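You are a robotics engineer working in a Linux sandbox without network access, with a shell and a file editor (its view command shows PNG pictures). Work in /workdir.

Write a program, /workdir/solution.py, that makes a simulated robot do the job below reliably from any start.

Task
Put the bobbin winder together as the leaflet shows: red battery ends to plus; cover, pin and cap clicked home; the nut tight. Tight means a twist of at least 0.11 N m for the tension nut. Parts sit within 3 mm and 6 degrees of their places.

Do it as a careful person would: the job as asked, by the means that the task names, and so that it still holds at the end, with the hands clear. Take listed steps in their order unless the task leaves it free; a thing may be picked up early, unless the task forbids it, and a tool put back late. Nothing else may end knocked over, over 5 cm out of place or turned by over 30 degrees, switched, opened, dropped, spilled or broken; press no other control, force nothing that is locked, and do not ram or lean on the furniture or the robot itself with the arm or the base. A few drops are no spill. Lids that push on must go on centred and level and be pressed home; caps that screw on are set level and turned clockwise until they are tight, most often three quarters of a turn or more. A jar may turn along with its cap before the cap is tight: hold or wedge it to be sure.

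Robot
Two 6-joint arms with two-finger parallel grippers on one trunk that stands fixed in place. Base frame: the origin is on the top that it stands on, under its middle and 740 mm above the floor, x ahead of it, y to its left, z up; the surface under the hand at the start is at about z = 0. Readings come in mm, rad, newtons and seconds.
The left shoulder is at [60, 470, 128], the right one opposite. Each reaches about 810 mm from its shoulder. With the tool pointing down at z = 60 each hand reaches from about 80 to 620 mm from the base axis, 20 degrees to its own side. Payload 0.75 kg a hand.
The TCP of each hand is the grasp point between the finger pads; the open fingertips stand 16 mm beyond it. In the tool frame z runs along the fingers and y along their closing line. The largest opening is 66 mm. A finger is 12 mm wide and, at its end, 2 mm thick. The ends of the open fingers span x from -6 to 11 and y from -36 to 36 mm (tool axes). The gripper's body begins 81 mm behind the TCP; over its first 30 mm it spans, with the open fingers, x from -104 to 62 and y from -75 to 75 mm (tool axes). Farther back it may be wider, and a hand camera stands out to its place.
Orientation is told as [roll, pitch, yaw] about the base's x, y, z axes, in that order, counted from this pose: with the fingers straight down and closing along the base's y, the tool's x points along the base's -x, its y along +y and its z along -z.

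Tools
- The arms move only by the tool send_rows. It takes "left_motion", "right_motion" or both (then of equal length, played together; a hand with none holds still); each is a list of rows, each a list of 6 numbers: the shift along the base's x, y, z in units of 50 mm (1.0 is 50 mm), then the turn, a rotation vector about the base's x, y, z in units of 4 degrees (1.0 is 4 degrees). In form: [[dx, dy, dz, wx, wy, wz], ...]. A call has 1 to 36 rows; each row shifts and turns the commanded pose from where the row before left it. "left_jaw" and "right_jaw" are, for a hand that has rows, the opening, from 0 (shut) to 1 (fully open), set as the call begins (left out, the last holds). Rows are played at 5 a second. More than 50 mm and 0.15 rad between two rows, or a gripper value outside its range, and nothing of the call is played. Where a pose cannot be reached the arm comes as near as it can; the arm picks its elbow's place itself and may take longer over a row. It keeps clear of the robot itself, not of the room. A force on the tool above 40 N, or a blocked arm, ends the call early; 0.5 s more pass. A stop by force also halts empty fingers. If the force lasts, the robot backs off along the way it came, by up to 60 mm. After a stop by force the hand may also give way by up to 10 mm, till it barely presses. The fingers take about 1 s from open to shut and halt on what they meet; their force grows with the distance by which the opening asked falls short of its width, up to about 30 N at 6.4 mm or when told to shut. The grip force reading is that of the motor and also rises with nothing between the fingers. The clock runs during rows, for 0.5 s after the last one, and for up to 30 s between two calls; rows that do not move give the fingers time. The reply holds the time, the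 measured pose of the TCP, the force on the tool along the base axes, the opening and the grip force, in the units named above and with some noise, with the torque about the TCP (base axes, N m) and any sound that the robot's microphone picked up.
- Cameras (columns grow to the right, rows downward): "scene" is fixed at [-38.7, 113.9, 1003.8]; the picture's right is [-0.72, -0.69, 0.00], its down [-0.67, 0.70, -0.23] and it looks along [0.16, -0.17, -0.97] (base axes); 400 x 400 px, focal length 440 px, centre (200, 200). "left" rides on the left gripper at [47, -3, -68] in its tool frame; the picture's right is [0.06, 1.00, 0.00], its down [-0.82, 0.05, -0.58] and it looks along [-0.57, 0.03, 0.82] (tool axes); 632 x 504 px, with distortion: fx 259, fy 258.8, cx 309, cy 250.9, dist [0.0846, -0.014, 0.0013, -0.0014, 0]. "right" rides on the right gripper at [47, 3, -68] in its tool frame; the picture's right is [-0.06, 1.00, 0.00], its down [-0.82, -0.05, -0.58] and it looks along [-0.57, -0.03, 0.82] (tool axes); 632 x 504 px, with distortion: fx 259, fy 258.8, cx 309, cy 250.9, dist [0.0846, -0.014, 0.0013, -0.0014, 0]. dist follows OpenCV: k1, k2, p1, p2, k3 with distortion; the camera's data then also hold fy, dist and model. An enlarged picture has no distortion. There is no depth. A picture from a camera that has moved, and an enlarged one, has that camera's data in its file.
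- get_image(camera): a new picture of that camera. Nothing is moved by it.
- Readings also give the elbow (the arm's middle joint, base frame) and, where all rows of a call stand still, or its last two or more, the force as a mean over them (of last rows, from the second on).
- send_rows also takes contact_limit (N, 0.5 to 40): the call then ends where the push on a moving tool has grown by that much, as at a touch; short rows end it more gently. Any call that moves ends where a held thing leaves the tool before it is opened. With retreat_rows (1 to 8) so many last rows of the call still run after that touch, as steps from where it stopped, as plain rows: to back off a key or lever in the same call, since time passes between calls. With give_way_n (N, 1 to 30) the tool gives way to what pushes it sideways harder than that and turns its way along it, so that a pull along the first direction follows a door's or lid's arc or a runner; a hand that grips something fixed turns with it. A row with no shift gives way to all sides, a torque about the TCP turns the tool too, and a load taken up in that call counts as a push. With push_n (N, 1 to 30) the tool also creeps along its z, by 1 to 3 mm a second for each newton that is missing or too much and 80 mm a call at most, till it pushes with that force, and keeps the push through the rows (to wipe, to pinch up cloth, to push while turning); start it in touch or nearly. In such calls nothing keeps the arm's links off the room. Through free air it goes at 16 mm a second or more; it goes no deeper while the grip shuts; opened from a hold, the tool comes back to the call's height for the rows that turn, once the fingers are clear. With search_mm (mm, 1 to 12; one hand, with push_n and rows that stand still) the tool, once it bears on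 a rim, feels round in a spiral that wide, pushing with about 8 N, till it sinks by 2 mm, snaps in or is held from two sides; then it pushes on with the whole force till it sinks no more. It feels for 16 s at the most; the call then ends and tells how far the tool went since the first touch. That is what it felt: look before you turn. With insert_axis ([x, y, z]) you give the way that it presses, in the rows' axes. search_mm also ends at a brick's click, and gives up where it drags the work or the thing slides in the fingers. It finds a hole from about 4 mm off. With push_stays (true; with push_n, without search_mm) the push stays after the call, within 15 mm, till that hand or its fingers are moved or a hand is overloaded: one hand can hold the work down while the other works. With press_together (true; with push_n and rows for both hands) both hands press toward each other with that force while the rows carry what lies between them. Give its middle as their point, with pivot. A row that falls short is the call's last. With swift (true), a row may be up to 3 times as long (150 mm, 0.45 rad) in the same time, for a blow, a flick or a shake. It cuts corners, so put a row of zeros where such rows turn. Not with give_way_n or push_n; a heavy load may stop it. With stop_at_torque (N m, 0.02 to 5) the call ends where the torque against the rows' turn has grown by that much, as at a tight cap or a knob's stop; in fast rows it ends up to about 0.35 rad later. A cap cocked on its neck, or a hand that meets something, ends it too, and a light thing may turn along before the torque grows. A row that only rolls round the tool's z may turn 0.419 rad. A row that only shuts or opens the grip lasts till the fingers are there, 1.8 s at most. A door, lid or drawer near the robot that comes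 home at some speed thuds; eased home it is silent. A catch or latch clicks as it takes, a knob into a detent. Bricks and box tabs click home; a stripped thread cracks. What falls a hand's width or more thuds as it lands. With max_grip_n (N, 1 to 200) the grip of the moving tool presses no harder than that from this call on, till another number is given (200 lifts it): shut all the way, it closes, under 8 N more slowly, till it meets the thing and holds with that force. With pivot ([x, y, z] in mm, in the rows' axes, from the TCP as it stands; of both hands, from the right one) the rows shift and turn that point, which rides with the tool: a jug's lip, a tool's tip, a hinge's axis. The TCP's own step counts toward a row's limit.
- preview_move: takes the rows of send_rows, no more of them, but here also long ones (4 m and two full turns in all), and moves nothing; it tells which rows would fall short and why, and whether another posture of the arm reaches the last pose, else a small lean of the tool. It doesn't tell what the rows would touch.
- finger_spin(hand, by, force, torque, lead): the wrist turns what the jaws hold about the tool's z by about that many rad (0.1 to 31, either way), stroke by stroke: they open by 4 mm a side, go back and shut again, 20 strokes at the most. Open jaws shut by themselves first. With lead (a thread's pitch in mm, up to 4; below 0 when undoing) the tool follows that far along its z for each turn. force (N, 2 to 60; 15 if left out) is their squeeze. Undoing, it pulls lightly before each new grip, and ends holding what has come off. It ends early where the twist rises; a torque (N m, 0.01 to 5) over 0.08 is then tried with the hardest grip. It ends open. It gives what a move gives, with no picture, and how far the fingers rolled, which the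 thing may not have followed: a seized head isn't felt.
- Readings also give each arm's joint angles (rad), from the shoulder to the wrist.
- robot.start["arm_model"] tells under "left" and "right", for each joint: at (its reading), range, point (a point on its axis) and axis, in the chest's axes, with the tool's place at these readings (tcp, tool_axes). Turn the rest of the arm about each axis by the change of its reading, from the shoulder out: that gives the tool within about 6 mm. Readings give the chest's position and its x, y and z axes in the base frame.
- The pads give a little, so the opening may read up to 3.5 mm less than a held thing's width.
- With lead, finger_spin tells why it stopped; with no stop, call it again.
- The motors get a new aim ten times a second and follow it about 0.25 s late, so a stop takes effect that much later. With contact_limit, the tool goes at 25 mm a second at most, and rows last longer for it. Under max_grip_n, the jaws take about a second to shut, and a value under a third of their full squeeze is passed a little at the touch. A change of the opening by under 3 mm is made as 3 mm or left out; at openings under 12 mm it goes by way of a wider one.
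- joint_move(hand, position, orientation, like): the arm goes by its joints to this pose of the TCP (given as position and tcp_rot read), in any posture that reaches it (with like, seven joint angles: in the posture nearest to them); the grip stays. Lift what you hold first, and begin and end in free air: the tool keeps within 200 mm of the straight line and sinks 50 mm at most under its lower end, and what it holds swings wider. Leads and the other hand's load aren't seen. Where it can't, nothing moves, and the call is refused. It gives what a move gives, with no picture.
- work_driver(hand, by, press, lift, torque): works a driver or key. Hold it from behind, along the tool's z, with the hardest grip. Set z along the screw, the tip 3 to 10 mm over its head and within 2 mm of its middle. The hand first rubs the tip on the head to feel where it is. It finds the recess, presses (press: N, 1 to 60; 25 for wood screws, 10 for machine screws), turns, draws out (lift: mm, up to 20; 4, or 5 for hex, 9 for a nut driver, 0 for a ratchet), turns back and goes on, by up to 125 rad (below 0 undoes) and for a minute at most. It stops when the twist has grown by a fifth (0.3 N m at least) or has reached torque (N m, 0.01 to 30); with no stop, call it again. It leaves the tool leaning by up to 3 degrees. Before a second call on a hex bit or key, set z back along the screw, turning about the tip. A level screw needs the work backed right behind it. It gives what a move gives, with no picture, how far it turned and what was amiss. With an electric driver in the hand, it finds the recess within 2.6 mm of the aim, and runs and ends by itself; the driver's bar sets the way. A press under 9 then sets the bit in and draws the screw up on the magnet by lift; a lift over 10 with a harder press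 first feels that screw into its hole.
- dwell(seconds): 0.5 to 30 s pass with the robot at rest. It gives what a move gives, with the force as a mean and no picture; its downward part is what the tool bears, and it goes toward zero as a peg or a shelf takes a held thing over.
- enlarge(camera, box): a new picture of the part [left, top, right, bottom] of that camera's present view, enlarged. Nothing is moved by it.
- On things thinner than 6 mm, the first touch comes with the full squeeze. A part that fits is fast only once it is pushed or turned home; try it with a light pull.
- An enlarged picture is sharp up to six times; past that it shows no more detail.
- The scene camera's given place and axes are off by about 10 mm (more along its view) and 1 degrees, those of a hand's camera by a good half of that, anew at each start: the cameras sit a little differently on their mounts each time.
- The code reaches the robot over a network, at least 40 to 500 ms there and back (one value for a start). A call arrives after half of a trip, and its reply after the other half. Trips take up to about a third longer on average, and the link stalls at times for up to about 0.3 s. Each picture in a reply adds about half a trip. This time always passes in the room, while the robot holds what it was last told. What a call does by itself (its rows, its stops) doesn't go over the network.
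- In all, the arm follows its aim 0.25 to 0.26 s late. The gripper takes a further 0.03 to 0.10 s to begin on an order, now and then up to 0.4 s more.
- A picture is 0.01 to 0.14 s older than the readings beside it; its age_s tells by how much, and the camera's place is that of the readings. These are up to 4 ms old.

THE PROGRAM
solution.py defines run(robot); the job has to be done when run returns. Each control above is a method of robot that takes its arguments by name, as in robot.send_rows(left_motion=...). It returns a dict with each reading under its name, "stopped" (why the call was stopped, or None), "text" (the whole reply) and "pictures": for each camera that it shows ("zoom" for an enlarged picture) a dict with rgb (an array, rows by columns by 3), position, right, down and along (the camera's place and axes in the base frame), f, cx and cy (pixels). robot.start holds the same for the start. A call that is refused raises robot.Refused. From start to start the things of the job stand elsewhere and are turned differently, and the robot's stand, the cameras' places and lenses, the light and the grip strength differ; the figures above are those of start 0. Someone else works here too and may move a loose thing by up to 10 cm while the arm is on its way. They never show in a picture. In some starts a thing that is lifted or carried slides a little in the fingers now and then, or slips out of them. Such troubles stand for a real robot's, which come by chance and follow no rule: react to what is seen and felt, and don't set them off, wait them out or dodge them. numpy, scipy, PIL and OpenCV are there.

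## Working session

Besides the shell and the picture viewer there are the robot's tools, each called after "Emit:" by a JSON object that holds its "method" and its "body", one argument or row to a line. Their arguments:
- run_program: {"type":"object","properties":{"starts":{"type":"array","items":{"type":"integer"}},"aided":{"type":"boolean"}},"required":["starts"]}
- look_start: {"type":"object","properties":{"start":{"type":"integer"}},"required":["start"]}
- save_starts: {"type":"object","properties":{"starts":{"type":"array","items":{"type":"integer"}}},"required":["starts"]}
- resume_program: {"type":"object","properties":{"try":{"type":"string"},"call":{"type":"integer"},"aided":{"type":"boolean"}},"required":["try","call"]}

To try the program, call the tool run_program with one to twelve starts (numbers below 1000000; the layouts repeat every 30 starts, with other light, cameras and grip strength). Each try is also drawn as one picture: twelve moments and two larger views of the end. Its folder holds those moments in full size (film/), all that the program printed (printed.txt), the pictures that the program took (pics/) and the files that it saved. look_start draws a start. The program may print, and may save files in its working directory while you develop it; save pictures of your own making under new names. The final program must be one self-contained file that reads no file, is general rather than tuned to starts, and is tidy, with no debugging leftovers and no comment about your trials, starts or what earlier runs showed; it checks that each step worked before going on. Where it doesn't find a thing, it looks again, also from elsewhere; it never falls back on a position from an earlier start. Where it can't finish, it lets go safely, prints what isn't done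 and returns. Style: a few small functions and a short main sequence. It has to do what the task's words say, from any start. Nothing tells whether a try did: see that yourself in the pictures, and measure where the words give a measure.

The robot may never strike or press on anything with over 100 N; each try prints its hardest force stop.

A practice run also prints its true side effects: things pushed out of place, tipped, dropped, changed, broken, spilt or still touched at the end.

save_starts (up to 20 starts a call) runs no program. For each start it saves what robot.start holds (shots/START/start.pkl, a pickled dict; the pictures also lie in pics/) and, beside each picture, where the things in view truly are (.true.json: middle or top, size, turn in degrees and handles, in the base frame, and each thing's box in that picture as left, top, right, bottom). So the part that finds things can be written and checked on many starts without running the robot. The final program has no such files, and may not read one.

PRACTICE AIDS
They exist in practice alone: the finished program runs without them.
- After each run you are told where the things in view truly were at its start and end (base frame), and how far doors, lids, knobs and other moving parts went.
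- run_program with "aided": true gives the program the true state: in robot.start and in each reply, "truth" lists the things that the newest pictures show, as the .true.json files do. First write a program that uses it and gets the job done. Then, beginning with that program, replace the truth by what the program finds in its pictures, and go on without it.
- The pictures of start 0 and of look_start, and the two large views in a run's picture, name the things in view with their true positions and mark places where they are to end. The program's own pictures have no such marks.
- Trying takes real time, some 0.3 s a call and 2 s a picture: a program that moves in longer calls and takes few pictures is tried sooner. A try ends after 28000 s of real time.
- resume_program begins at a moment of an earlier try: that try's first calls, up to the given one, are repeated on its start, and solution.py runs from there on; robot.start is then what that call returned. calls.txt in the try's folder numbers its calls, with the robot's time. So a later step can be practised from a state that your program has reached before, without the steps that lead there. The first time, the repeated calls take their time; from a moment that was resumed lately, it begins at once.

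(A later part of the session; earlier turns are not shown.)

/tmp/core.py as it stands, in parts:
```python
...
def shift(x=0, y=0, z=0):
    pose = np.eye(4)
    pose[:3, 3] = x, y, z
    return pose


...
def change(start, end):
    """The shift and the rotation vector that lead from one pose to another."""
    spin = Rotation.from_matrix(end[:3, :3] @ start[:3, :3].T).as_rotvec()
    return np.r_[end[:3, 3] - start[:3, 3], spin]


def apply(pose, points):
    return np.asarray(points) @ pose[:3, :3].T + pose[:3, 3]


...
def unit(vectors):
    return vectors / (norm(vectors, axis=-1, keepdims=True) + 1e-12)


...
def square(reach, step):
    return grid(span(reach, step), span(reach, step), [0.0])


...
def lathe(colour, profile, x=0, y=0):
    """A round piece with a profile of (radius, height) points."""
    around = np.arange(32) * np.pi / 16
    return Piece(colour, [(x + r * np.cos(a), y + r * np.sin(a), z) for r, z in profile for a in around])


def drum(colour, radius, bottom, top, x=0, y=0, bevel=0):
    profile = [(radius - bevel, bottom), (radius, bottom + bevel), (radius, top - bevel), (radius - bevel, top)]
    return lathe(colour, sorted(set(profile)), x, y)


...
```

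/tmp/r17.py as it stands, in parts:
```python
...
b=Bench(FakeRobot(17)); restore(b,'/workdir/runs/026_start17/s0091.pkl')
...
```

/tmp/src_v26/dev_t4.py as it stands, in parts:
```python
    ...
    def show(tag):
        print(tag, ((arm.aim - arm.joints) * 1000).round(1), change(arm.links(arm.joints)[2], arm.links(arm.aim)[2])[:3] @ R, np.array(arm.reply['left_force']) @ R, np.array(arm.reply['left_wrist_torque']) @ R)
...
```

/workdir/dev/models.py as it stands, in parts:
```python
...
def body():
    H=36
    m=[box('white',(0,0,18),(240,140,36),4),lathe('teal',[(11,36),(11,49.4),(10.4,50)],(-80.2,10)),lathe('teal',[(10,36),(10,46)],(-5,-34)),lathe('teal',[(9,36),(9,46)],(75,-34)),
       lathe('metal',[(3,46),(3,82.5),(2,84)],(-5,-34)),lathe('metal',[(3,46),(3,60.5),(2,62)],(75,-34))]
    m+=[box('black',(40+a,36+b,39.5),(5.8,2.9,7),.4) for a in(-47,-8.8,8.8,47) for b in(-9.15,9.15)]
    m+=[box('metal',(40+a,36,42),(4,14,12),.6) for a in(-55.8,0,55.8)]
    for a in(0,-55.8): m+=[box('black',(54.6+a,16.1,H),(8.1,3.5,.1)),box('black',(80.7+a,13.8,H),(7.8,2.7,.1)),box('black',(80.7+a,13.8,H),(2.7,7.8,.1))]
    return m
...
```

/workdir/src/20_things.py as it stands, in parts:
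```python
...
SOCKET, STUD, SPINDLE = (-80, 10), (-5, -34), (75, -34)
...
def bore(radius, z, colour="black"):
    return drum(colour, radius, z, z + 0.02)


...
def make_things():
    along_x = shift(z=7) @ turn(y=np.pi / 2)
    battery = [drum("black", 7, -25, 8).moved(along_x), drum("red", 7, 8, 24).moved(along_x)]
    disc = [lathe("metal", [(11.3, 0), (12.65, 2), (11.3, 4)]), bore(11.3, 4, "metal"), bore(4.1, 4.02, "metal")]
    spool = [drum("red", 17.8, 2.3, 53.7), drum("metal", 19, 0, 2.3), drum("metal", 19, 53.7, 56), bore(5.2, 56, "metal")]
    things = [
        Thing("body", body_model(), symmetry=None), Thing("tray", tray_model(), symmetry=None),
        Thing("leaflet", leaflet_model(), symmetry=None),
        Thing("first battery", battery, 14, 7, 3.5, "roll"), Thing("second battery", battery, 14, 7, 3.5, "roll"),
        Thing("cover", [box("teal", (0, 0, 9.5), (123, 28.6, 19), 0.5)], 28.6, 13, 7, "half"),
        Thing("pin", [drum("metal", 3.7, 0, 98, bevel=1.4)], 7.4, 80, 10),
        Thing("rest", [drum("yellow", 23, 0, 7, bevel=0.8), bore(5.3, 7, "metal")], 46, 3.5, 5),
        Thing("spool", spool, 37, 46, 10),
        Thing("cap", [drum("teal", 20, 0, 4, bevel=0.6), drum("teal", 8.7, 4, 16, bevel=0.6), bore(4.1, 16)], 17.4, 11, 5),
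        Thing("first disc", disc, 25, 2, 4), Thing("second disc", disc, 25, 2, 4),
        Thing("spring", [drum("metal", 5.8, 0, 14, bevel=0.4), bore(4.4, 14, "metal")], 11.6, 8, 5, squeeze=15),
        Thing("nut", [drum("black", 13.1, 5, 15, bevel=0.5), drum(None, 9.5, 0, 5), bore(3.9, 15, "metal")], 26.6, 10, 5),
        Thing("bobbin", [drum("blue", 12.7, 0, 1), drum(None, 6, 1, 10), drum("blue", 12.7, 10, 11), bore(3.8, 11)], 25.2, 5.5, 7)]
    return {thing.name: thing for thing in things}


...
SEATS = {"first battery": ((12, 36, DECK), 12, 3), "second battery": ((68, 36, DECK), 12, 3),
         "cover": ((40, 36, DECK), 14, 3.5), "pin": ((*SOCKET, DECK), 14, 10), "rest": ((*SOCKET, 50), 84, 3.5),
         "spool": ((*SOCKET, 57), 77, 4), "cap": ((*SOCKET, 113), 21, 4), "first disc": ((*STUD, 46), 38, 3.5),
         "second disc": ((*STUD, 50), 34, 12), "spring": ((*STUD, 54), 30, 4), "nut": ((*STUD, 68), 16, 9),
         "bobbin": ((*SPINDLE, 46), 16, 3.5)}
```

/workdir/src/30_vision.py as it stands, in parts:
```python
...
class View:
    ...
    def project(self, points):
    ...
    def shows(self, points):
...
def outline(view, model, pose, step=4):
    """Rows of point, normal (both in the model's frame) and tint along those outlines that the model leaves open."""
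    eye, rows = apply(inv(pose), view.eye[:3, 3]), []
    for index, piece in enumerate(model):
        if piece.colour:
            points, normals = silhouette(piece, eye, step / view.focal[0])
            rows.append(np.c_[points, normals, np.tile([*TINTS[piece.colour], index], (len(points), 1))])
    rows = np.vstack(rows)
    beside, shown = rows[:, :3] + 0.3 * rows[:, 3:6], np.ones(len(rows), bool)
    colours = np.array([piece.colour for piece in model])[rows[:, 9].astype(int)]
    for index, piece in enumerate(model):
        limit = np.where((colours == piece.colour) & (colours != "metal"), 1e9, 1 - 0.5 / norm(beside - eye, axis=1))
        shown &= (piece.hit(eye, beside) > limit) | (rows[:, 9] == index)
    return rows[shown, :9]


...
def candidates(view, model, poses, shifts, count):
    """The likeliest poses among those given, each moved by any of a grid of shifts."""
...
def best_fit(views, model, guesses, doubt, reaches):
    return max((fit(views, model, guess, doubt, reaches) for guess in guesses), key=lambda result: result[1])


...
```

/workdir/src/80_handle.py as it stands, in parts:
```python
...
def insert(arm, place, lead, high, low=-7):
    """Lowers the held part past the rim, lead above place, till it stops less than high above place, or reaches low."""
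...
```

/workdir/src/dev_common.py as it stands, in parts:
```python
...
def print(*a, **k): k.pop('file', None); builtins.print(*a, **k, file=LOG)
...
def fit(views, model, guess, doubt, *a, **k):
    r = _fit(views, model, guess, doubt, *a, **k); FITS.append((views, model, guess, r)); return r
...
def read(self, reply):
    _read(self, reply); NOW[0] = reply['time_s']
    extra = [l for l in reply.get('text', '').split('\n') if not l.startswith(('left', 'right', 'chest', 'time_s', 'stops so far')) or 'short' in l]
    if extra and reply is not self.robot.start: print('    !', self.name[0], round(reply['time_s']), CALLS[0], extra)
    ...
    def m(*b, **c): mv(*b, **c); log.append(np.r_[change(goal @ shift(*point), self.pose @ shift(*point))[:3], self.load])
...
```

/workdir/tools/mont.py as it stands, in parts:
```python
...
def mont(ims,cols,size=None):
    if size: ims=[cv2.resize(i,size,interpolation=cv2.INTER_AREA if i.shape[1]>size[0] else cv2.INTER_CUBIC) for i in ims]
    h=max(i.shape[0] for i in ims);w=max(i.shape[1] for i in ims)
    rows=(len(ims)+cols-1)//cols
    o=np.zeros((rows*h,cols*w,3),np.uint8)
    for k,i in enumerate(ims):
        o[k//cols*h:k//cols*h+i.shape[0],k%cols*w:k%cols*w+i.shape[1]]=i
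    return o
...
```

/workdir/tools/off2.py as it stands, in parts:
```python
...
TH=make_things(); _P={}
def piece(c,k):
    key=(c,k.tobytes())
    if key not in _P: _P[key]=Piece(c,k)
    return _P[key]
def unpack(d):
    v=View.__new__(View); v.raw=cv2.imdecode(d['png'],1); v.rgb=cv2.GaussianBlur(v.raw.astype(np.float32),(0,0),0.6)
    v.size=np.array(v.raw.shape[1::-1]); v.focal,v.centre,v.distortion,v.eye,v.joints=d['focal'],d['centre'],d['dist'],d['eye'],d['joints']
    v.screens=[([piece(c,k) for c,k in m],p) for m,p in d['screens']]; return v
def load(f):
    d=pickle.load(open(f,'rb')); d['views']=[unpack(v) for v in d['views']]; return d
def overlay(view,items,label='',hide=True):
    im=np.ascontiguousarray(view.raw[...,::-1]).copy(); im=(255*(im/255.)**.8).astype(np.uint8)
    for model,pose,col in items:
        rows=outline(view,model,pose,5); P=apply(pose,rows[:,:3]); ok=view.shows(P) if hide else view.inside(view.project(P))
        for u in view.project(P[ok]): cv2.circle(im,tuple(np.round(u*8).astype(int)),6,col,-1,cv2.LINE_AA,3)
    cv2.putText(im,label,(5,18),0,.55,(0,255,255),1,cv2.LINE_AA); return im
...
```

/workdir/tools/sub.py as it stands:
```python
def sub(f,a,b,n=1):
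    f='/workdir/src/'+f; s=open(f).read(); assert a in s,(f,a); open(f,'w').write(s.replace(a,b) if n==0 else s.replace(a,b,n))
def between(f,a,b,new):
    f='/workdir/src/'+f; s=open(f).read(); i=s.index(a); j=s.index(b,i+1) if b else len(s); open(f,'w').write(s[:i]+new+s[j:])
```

View /tmp/m.png

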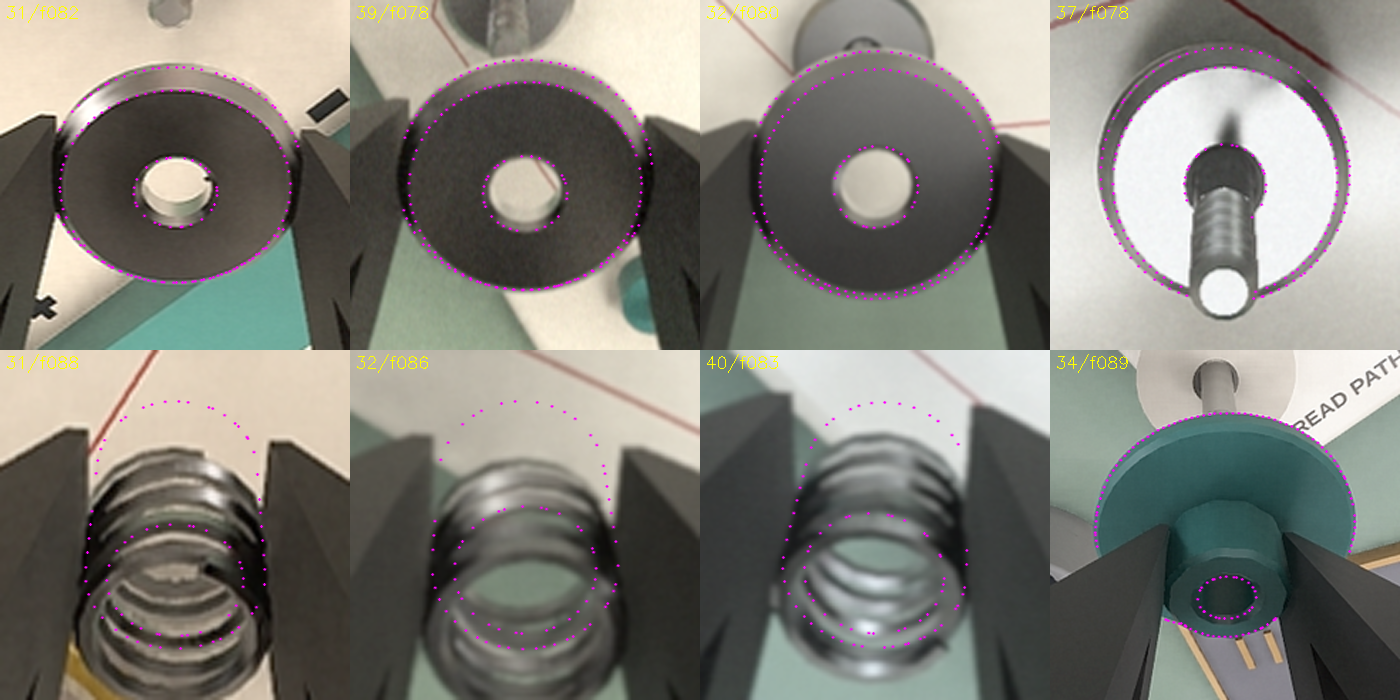

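```bash
cd /workdir && cat > /tmp/h4.py <<'E'
exec(open('/workdir/tools/off2.py').read())
ims=[]
for x in sys.argv[1:]:
    d=load(f'/workdir/runs/{x}.pkl'); v=d['views'][-1]; M=dict(d['marks']); b=M['body']
    print(x,d['kind'],change(np.eye(4),b)*(1,1,1,57,57,57))
    ims.append(overlay(v,[(TH['body'].model,b,(255,0,255)),(TH['pin'].model,b@shift(*SOCKET,36),(0,0,255))],x[-7:]))
cv2.imwrite('/tmp/m.png',mont(ims,2))
E
python /tmp/h4.py 028_start34/f068 028_start34/f080 028_start34/f085 028_start34/f090; grep -n "sight\|calibrate_arms" runs/028_start34/log.txt | cut -c1-100
```

```text
028_start34/f068 measure_body [220.1  141.61  -1.08   0.77   0.09  20.69]
028_start34/f080 measure_body [219.16 140.32  -0.65   0.26   0.03  20.61]
028_start34/f085 measure [219.26 140.    -0.25   0.26  -0.    20.59]
028_start34/f090 measure_body [219.67 141.01  -0.84   0.49   0.12  20.65]
4:  [003] sight l body q=0.92 at (227.6,126.8,-2.9) tilt 2.2 d=(0,0,0,0,0,0)
5:  [004] sight l body q=0.90 at (219.8,143.9,0.2) tilt 1.1 d=(0,0,0,0,0,0)
6:  [005] sight l body q=0.94 at (212.8,134.3,0.5) tilt 0.2 d=(0,0,0,0,0,0)
7:  [006] sight l body q=0.93 at (212.7,133.7,-0.1) tilt 0.1 d=(0,0,0,0,0,0)
8:  [007] sight l body q=0.93 at (213.4,134.2,0.1) tilt 0.2 d=(0,0,0,0,0,0)
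9:  [008] sight l tray q=0.81 at (181.8,-193.9,-2.3) tilt 0.7 d=(0.5,0.2,-0.1,-0.1,0,-0.1)
10:  [009] sight r tray q=0.85 at (197,-203.3,-1.5) tilt 3.0 d=(0,0,0,0,0,0)
11:  [010] sight r tray q=0.91 at (183.2,-189.7,-0.3) tilt 0.2 d=(0,0,0,0,0,0)
12:  [011] sight r tray q=0.82 at (194.5,-188.3,0.1) tilt 0.3 d=(0,0,0,0,0,0)
13:  [012] sight r tray q=0.89 at (195.2,-188.2,0.1) tilt 0.1 d=(0,0,0,0,0,0)
14:  [013] sight r tray q=0.81 at (195,-188.5,0) tilt 0.3 d=(0,0,0,0,0,0)
15:  [014] sight r tray q=0.91 at (194.8,-188.6,-0.2) tilt 0.2 d=(0,0,0,0,0,0)
16:calibrate_arms (np.True_, np.float64(1.9)) t=102 cpu=18 call=51
```

View /tmp/m.png

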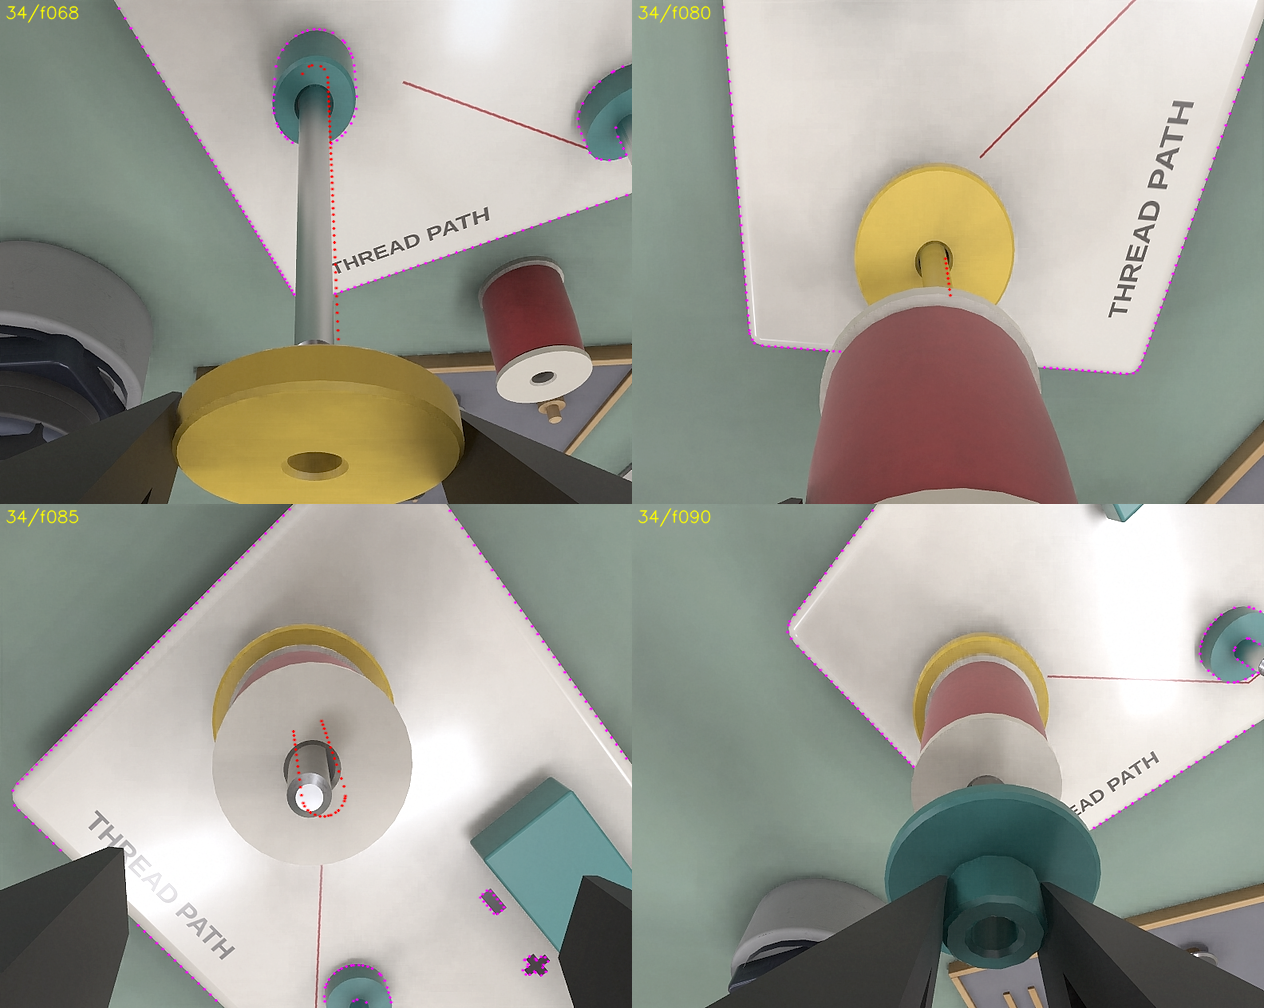

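```bash
cd /workdir && cat > /tmp/h5.py <<'E'
exec(open('/workdir/tools/off2.py').read())
import re,collections,time
R=collections.defaultdict(list); ims=[]
for f in sorted(glob.glob('/workdir/runs/028_start*/log.txt')):
    L=open(f).read().split('\n')
    for i,l in enumerate(L):
        if 'measure_held l' in l and 'measure_body' in L[i+1] and L[i+2].startswith('    lower') and not L[i+3].startswith('    lower'):
            d=load(f[:-7]+'f'+l[3:6]+'.pkl'); th=TH[d['thing']]; v=d['views'][-1]
            if d['thing'] in ('cover','pin','cap','nut','second disc'): continue
            a=np.array([[float(x) for x in re.findall(r'-?[\d.]+',s)] for s in L[i+2].split()[2:]])
            zc=a[np.argmax((a[:,3]>6)&(a[:,2]<3)),2]
            tilt=0.01 if th.corners.max()<24 else 0.04
            t=time.time()
            g=d['pose']
            rs=[fit([v],th.model,shift(z=-s)@g,(3,3,3,.01,tilt,.005),(8,5,3,2)) for s in np.arange(-6,7,1.5)]
            p,q,H=max(rs,key=lambda r:r[1]); p,q,H=fit([v],th.model,p,(6,6,6,.01,tilt,.005),(3,2,2))
            dz=p[2,3]-g[2,3]; ray=unit(g[:3,3]-v.eye[:3,3]); perp=norm(np.cross(p[:3,3]-g[:3,3],ray))
            R[d['thing']].append(f"{f.split('/')[3][-2:]}:{zc:.1f}/{zc+dz:.1f}"+(f"[{d['q']:.2f}>{q:.2f} p{perp:.1f}]" if perp>.5 else ''))
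            if d['thing']=='spring':
                u=v.project(apply(p,(0,0,7))); ims.append(cv2.resize(cv2.getRectSubPix(overlay(v,[(th.model,p,(255,0,255))]),(110,110),(float(u[0]),float(u[1]))),(330,330),interpolation=cv2.INTER_CUBIC))
for k in R: print(k,*R[k])
cv2.imwrite('/tmp/m.png',mont(ims,4))
E
python /tmp/h5.py
```

```text
first battery 30:-0.6/0.8 31:1.1/1.2 32:-0.9/-0.8 33:2.0/1.1 34:-1.0/-0.9 35:-2.5/-2.4 36:-1.0/-1.0 37:-0.8/-0.7 38:-0.0/0.4 39:-1.0/0.2 40:-1.1/-0.9 41:0.5/0.5
second battery 30:0.3/0.5 31:-0.7/-0.5 32:0.1/0.1 33:0.7/0.8 34:-1.2/-1.1 36:-1.3/-1.1 36:1.2/1.4 37:-0.1/0.1 38:-1.5/-1.2 39:0.1/-0.8 40:1.7/1.7 41:-2.0/2.3[0.67>0.69 p1.1]
rest 31:0.4/0.7 32:0.3/0.3 33:-0.5/-0.4 34:-0.1/-0.1 35:1.2/1.4 36:0.3/0.5 37:0.5/0.7 38:0.8/1.3 39:-0.0/0.1 40:0.3/0.3 41:-1.9/-2.0
spool 31:0.4/0.4 32:0.8/0.8 33:0.1/0.1 35:0.4/0.4 36:0.1/0.1 37:0.5/0.5 38:0.0/0.0 39:-0.1/-0.1 40:0.1/0.1 41:0.5/0.6
first disc 31:-0.1/-0.0 32:-0.4/-0.2 33:-1.5/-1.6 34:-0.9/-0.9 35:-0.7/-0.7 36:-0.9/-0.5 37:-0.3/-2.0[0.60>0.95 p0.8] 38:-1.7/-0.6 39:-0.6/-0.2 40:-0.8/-0.9 41:-2.2/-2.1
bobbin 31:-0.0/0.0 32:-0.1/-0.0 33:-1.4/-1.4 34:-1.5/-1.5 35:-1.2/-1.2 36:0.2/-0.3 37:-0.7/-0.6 38:-0.8/-0.7 39:-0.3/-0.3 40:-1.1/-1.1 41:-0.2/-0.1
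spring 33:-1.8/-1.5 34:-1.6/-2.2[0.70>0.80 p1.9] 35:-1.1/-8.3 36:0.7/-2.7 37:-0.8/-8.2[0.86>0.90 p0.6] 38:-1.5/0.9[0.71>0.79 p3.4] 39:-0.3/9.0[0.71>0.93 p0.5] 41:-3.2/-11.7[0.82>0.77 p0.6]
```

View /tmp/m.png

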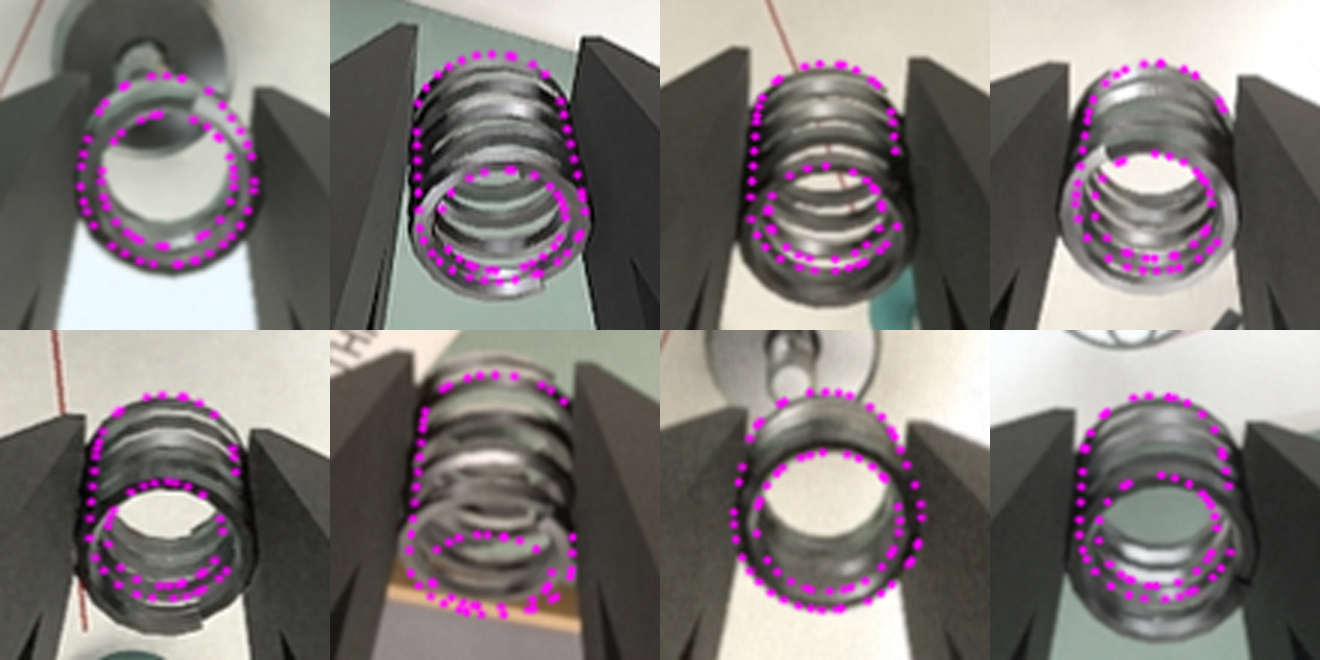

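```bash
cd /workdir && grep -h -A0 "width .* 11.6" runs/028*/log.txt | awk '{print $2}' | sort | uniq -c | tr '\n' ' '; cat > /tmp/h6.py <<'E'
exec(open('/workdir/tools/off2.py').read())
D=[]
for f in sorted(glob.glob('/workdir/runs/028_start*/f*.pkl')):
    d=pickle.load(open(f,'rb'))
    if d['kind']=='measure_held' and d['thing']=='spring': d['views']=[unpack(v) for v in d['views']]; d['f']=f; D.append(d)
print(len(D))
def run(model,d):
    v=d['views'][-1]; g=d['guess']; up=v.eye[:3,1]
    rs=[fit([v],model,shift(*s*up)@g,(.7,.7,.7,.01,.01,.005),(4,3,2)) for s in np.arange(-4,4.1,1)]
    return max(rs,key=lambda r:r[1])
if len(sys.argv)<2:
  for R,Ht,b in itertools.product((5.8,6.1,6.4),(14,15),(4.4,4.8)):
    model=[drum('metal',R,7-Ht/2,7+Ht/2,bevel=.5),bore(b,7+Ht/2,'metal')]
    rs=[run(model,d) for d in D[::2]]
    print(R,Ht,b,np.mean([r[1] for r in rs]).round(3),np.mean([(r[0]-d['guess'])[:3,3]@d['views'][-1].eye[:3,2] for r,d in zip(rs,D[::2])]).round(2))
else:
    R,Ht,b=map(float,sys.argv[1:]); model=[drum('metal',R,7-Ht/2,7+Ht/2,bevel=.5),bore(b,7+Ht/2,'metal')]; ims=[]
    for d in D[:24]:
        p,q,_=run(model,d); v=d['views'][-1]; u=v.project(apply(p,(0,0,7)))
        im=cv2.resize(cv2.getRectSubPix(overlay(v,[(model,p,(255,0,255))]),(110,110),(float(u[0]),float(u[1]))),(220,220),interpolation=cv2.INTER_CUBIC); cv2.putText(im,f'{q:.2f}',(5,18),0,.55,(0,255,255),1); ims.append(im)
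    cv2.imwrite('/tmp/m.png',mont(ims,6))
E
time python /tmp/h6.py
```

```text
     37        2 11.6       8 11.7       4 11.8       2 12.0       1 12.1      11 12.2       4 12.3       6 12.5 19
5.8 14 4.4 0.79 -0.04
5.8 14 4.8 0.796 0.06
5.8 15 4.4 0.779 0.04
5.8 15 4.8 0.756 0.11
6.1 14 4.4 0.763 0.13
6.1 14 4.8 0.794 0.06
6.1 15 4.4 0.752 0.11
6.1 15 4.8 0.738 0.06
6.4 14 4.4 0.744 0.04
6.4 14 4.8 0.75 0.05
6.4 15 4.4 0.728 0.1
6.4 15 4.8 0.716 0.05
real	0m29.723s
user	0m28.290s
sys	0m0.514s
```

```bash
cd /workdir && python /tmp/h6.py 6.2 14 4.8
```

```text
19
```

View /tmp/m.png

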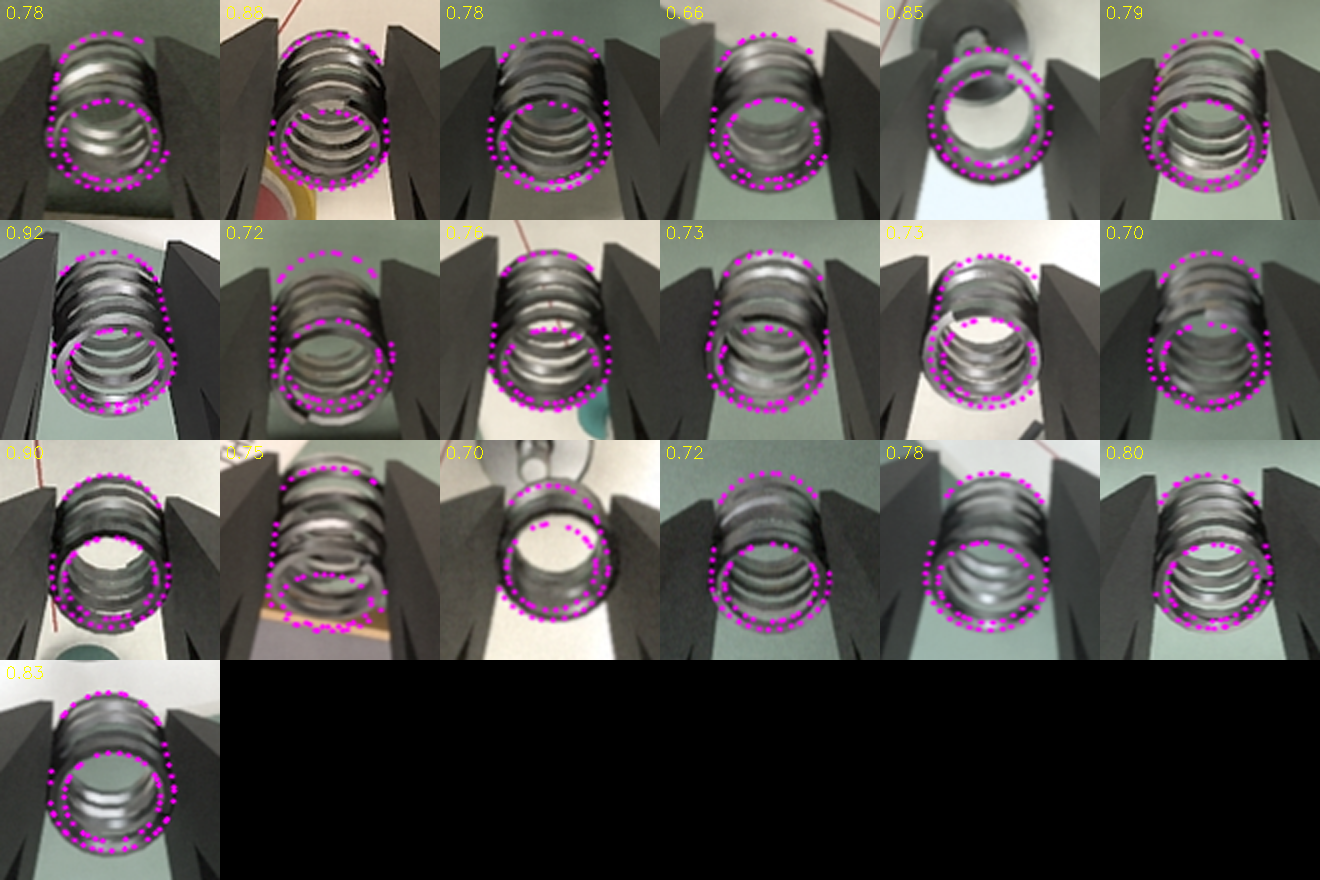

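```bash
cd /workdir && cat > /tmp/h7.py <<'E'
exec(open('/workdir/tools/off2.py').read())
POSTS={SOCKET:(3.7,134,1.4),STUD:(3,84,float(sys.argv[2])),SPINDLE:(3,62,float(sys.argv[2]))}
ims=[]; want=sys.argv[1].split(',')
for f in sorted(glob.glob('/workdir/runs/028_start*/f*.pkl')):
    d=pickle.load(open(f,'rb'))
    if d['thing'] not in want or d['arm']!='left' or d['kind'] not in('measure','measure_held'): continue
    b=dict(d['marks'])['body']; key=SEATS[d['thing']][0][:2]; r,top,bev=POSTS[key]; g=b@shift(*key,top)
    if norm(d['pose'][:2,3]-g[:2,3])>12: continue
    v=unpack(d['views'][-1]); th=TH[d['thing']]
    v.screens=[(m,p) for m,p in v.screens if not (len(m)==1 and abs(m[0].corners[:,2].max()-98)<.1) and len(m)<20]+[(th.model,d['pose'])]
    if not v.shows(g[None,:3,3]).all(): continue
    model=[lathe('metal',[(r,-14),(r,-bev),(r-bev,0)]),bore(r-bev,0,'metal')]
    if d['kind']=='measure_held' and len(sys.argv)>3: continue
    gs=[g]+candidates(v,model,[g],square(3.5,0.5),2)
    p,q,_=best_fit([v],model,[shift(*s)@g for s in square(1.5,1.5)],(1,1,.1,.01,.01,.001),(5,3,2))
    u=v.project(apply(p,(0,0,-4)))
    im=cv2.resize(cv2.getRectSubPix(overlay(v,[(model,p,(255,0,255))]),(80,80),(float(u[0]),float(u[1]))),(200,200),interpolation=cv2.INTER_CUBIC)
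    o=(p-g)[:2,3]; cv2.putText(im,f'{f[-11:-9]} {q:.2f} {o[0]:.1f},{o[1]:.1f}',(5,18),0,.55,(0,255,255),2); ims.append(im)
print(len(ims)); cv2.imwrite('/tmp/m.png',mont(ims[:35],7))
E
python /tmp/h7.py "first disc,spring,bobbin" 0.8; cp /tmp/m.png /tmp/m1.png; python /tmp/h7.py "rest,spool,cap" 0.8
```

```text
63
38
```

View /tmp/m1.png

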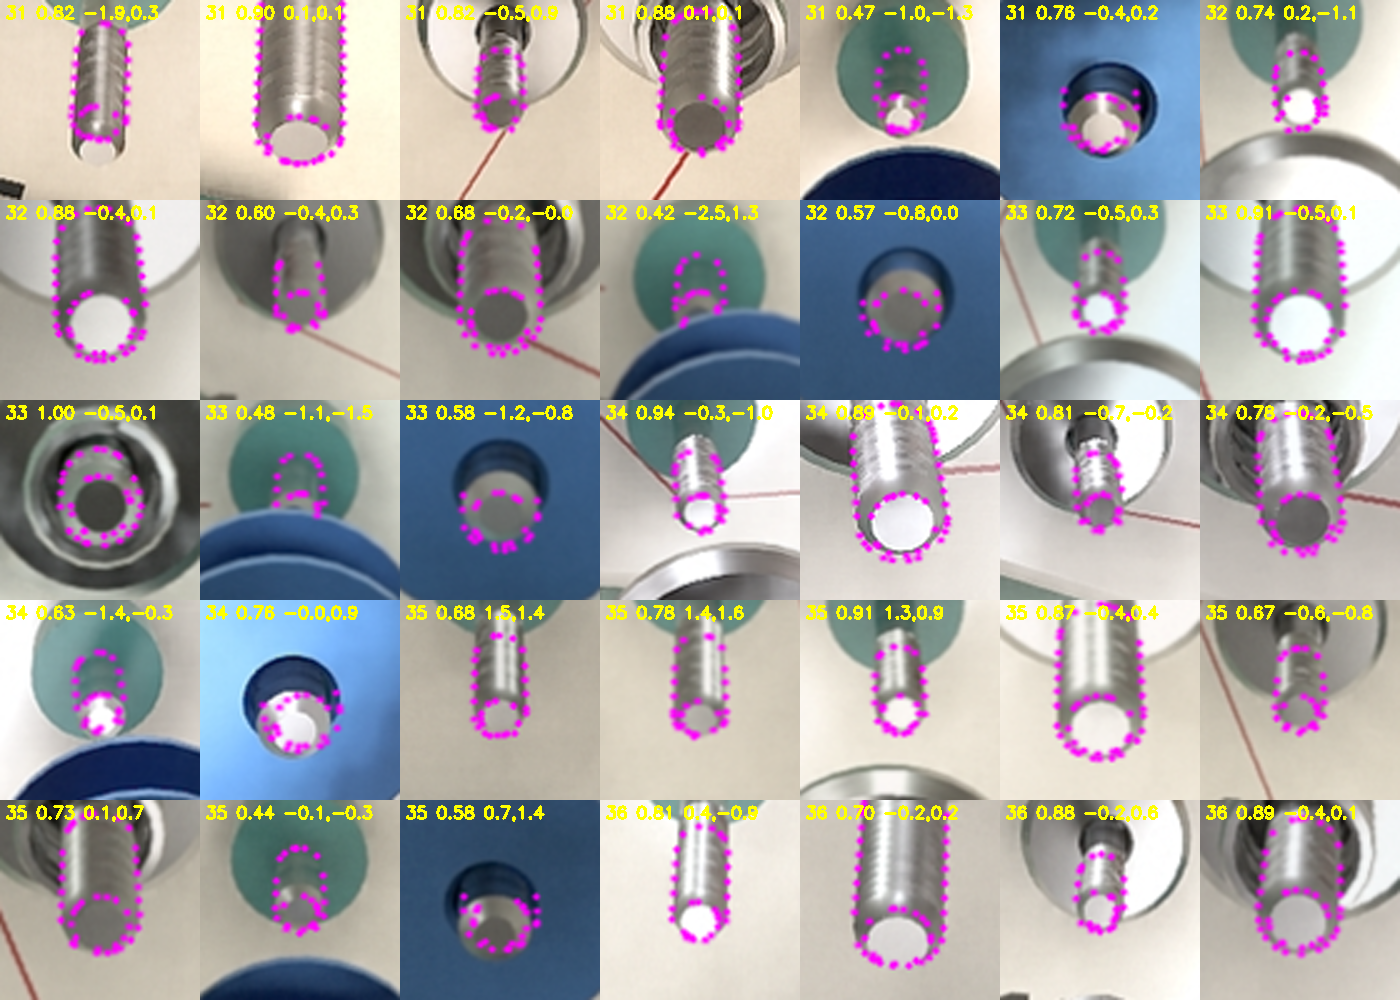

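View /tmp/m.png

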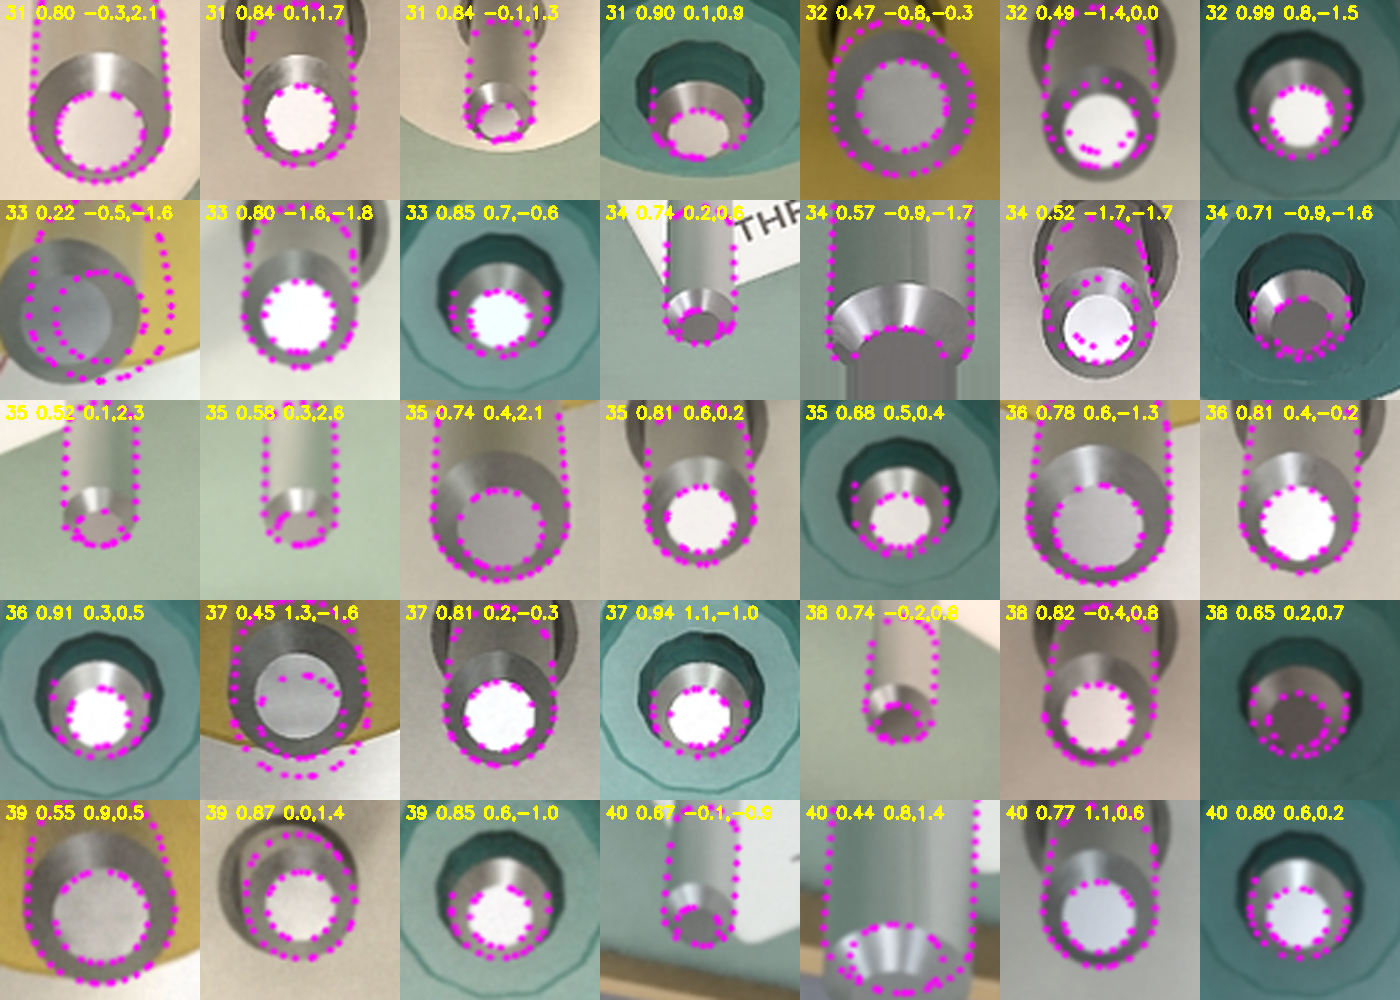

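```bash
cd /workdir && cat > /tmp/h8.py <<'E'
exec(open('/workdir/tools/off2.py').read())
rows=[]
for f in sorted(glob.glob('/workdir/runs/028_start*/f*.pkl')):
    d=pickle.load(open(f,'rb'))
    if d['kind']=='measure_body' and len(d['views'])==2:
        c=change(d['views'][0]['eye'],d['views'][1]['eye']); rows.append((d['q'],norm(c[:3]),np.degrees(norm(c[3:])),f[-16:]))
rows.sort(); 
for r in rows[:10]: print('%.2f moved %.2f mm %.2f deg %s'%r)
a=np.array([r[:3] for r in rows]); print(np.percentile(a[:,1],(50,90,99)),np.percentile(a[:,2],(50,90,99)))
ims=[]
for x in '32/f100','34/f116':
    d=load('/workdir/runs/028_start'+x+'.pkl')
    ims+=[overlay(v,[(TH['body'].model,d['pose'],(255,0,255))],x) for v in d['views']]
cv2.imwrite('/tmp/m.png',mont(ims,2))
E
python /tmp/h8.py
```

```text
0.07 moved 0.30 mm 0.06 deg start30/f036.pkl
0.60 moved 0.14 mm 0.01 deg start34/f116.pkl
0.60 moved 0.20 mm 0.02 deg start32/f100.pkl
0.64 moved 0.20 mm 0.02 deg start36/f092.pkl
0.71 moved 0.17 mm 0.02 deg start32/f081.pkl
0.72 moved 0.14 mm 0.01 deg start33/f080.pkl
0.72 moved 0.10 mm 0.01 deg start31/f077.pkl
0.74 moved 0.25 mm 0.03 deg start32/f038.pkl
0.74 moved 0.14 mm 0.02 deg start39/f089.pkl
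0.74 moved 0.14 mm 0.01 deg start40/f037.pkl
[0.14 0.23 0.43] [0.02 0.03 0.08]
```

View /tmp/m.png

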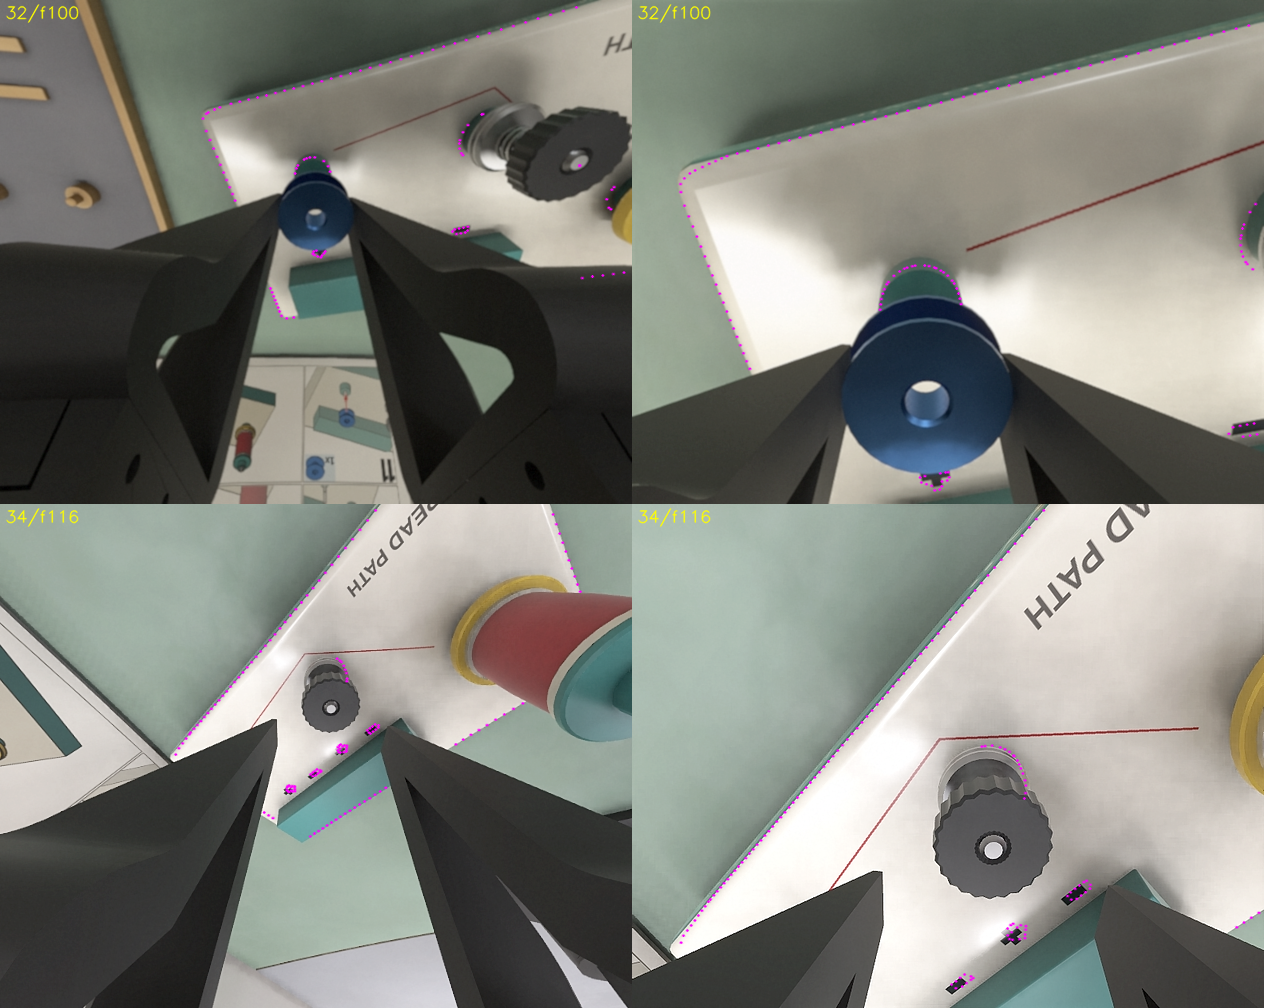

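```bash
cd /workdir && cp -r src /tmp/src_028 && python - <<'E'
import sys; sys.path.insert(0,'tools')
from sub import *
sub('30_vision.py','''    beside, shown = rows[:, :3] + 0.3 * rows[:, 3:6], np.ones(len(rows), bool)
    colours = np.array([piece.colour for piece in model])[rows[:, 9].astype(int)]
''','''    beside, colours = rows[:, :3] + 0.3 * rows[:, 3:6], np.array([piece.colour for piece in model])[rows[:, 9].astype(int)]
    # A white wall seen at a grazing angle mirrors the table, so its foot does not show.
    shown = (colours != "white") | (rows[:, 2] > 6) | (np.abs(rows[:, 5]) > 0.27)
''')
sub('20_things.py','''[drum("metal", 5.8, 0, 14, bevel=0.4), bore(4.4, 14, "metal")], 11.6, 8''','''[drum("metal", 6.2, 0, 14, bevel=0.5), bore(4.8, 14, "metal")], 12.6, 8''')
E
cat > /tmp/h9.py <<'E'
exec(open('/workdir/tools/off2.py').read())
rows=[]; body=TH['body']; doubt=(4,4,1.5,.004,.004,.03)
for f in sorted(glob.glob('/workdir/runs/028_start*/f*.pkl')):
    d=pickle.load(open(f,'rb'))
    if d['kind']=='measure_body' and len(d['views'])==2 and d['q']>.5:
        vs=[unpack(v) for v in d['views']]
        g=fit(vs[:1],body.model,d['pose'],doubt,(8,5,3))[0]; p,q,_=fit(vs,body.model,g,doubt,(5,3,2,2))
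        rows.append((d['q'],q,*change(np.eye(4),inv(d['pose'])@p)[:3],f[-16:]))
rows.sort()
for r in rows:
    if r[0]<.76 or r[1]<.78 or norm(r[2:5])>.5: print('%.2f > %.2f d %.1f %.1f %.1f %s'%r)
print(len(rows),np.mean([r[:2] for r in rows],0))
E
python /tmp/h9.py
```

```text
0.60 > 0.79 d 1.8 -2.1 3.0 start34/f116.pkl
0.60 > 0.71 d -0.4 -1.9 1.2 start32/f100.pkl
0.64 > 0.80 d 0.0 -1.4 0.2 start36/f092.pkl
0.71 > 0.71 d -0.0 0.0 0.0 start32/f081.pkl
0.72 > 0.79 d 0.1 -1.4 0.2 start33/f080.pkl
0.72 > 0.79 d 0.0 -0.3 0.1 start31/f077.pkl
0.74 > 0.74 d -0.0 0.0 -0.0 start32/f038.pkl
0.74 > 0.60 d -0.1 -0.5 -0.1 start39/f089.pkl
0.74 > 0.75 d -0.0 0.0 0.0 start40/f037.pkl
0.75 > 0.75 d -0.0 -0.0 0.0 start39/f040.pkl
0.75 > 0.75 d 0.0 0.0 -0.0 start37/f091.pkl
0.75 > 0.76 d 0.0 0.0 -0.0 start33/f039.pkl
0.77 > 0.76 d 0.0 0.0 -0.0 start41/f035.pkl
0.77 > 0.70 d 0.2 -0.7 0.1 start31/f083.pkl
0.77 > 0.77 d -0.0 -0.0 -0.0 start40/f074.pkl
0.77 > 0.77 d 0.0 -0.0 0.0 start35/f033.pkl
0.77 > 0.77 d -0.1 -0.0 0.0 start41/f062.pkl
0.78 > 0.78 d -0.0 0.0 0.0 start36/f097.pkl
0.79 > 0.76 d 0.1 0.2 -0.0 start37/f077.pkl
0.85 > 0.77 d -0.1 -0.0 -0.1 start35/f076.pkl
156 [0.87 0.87]
```

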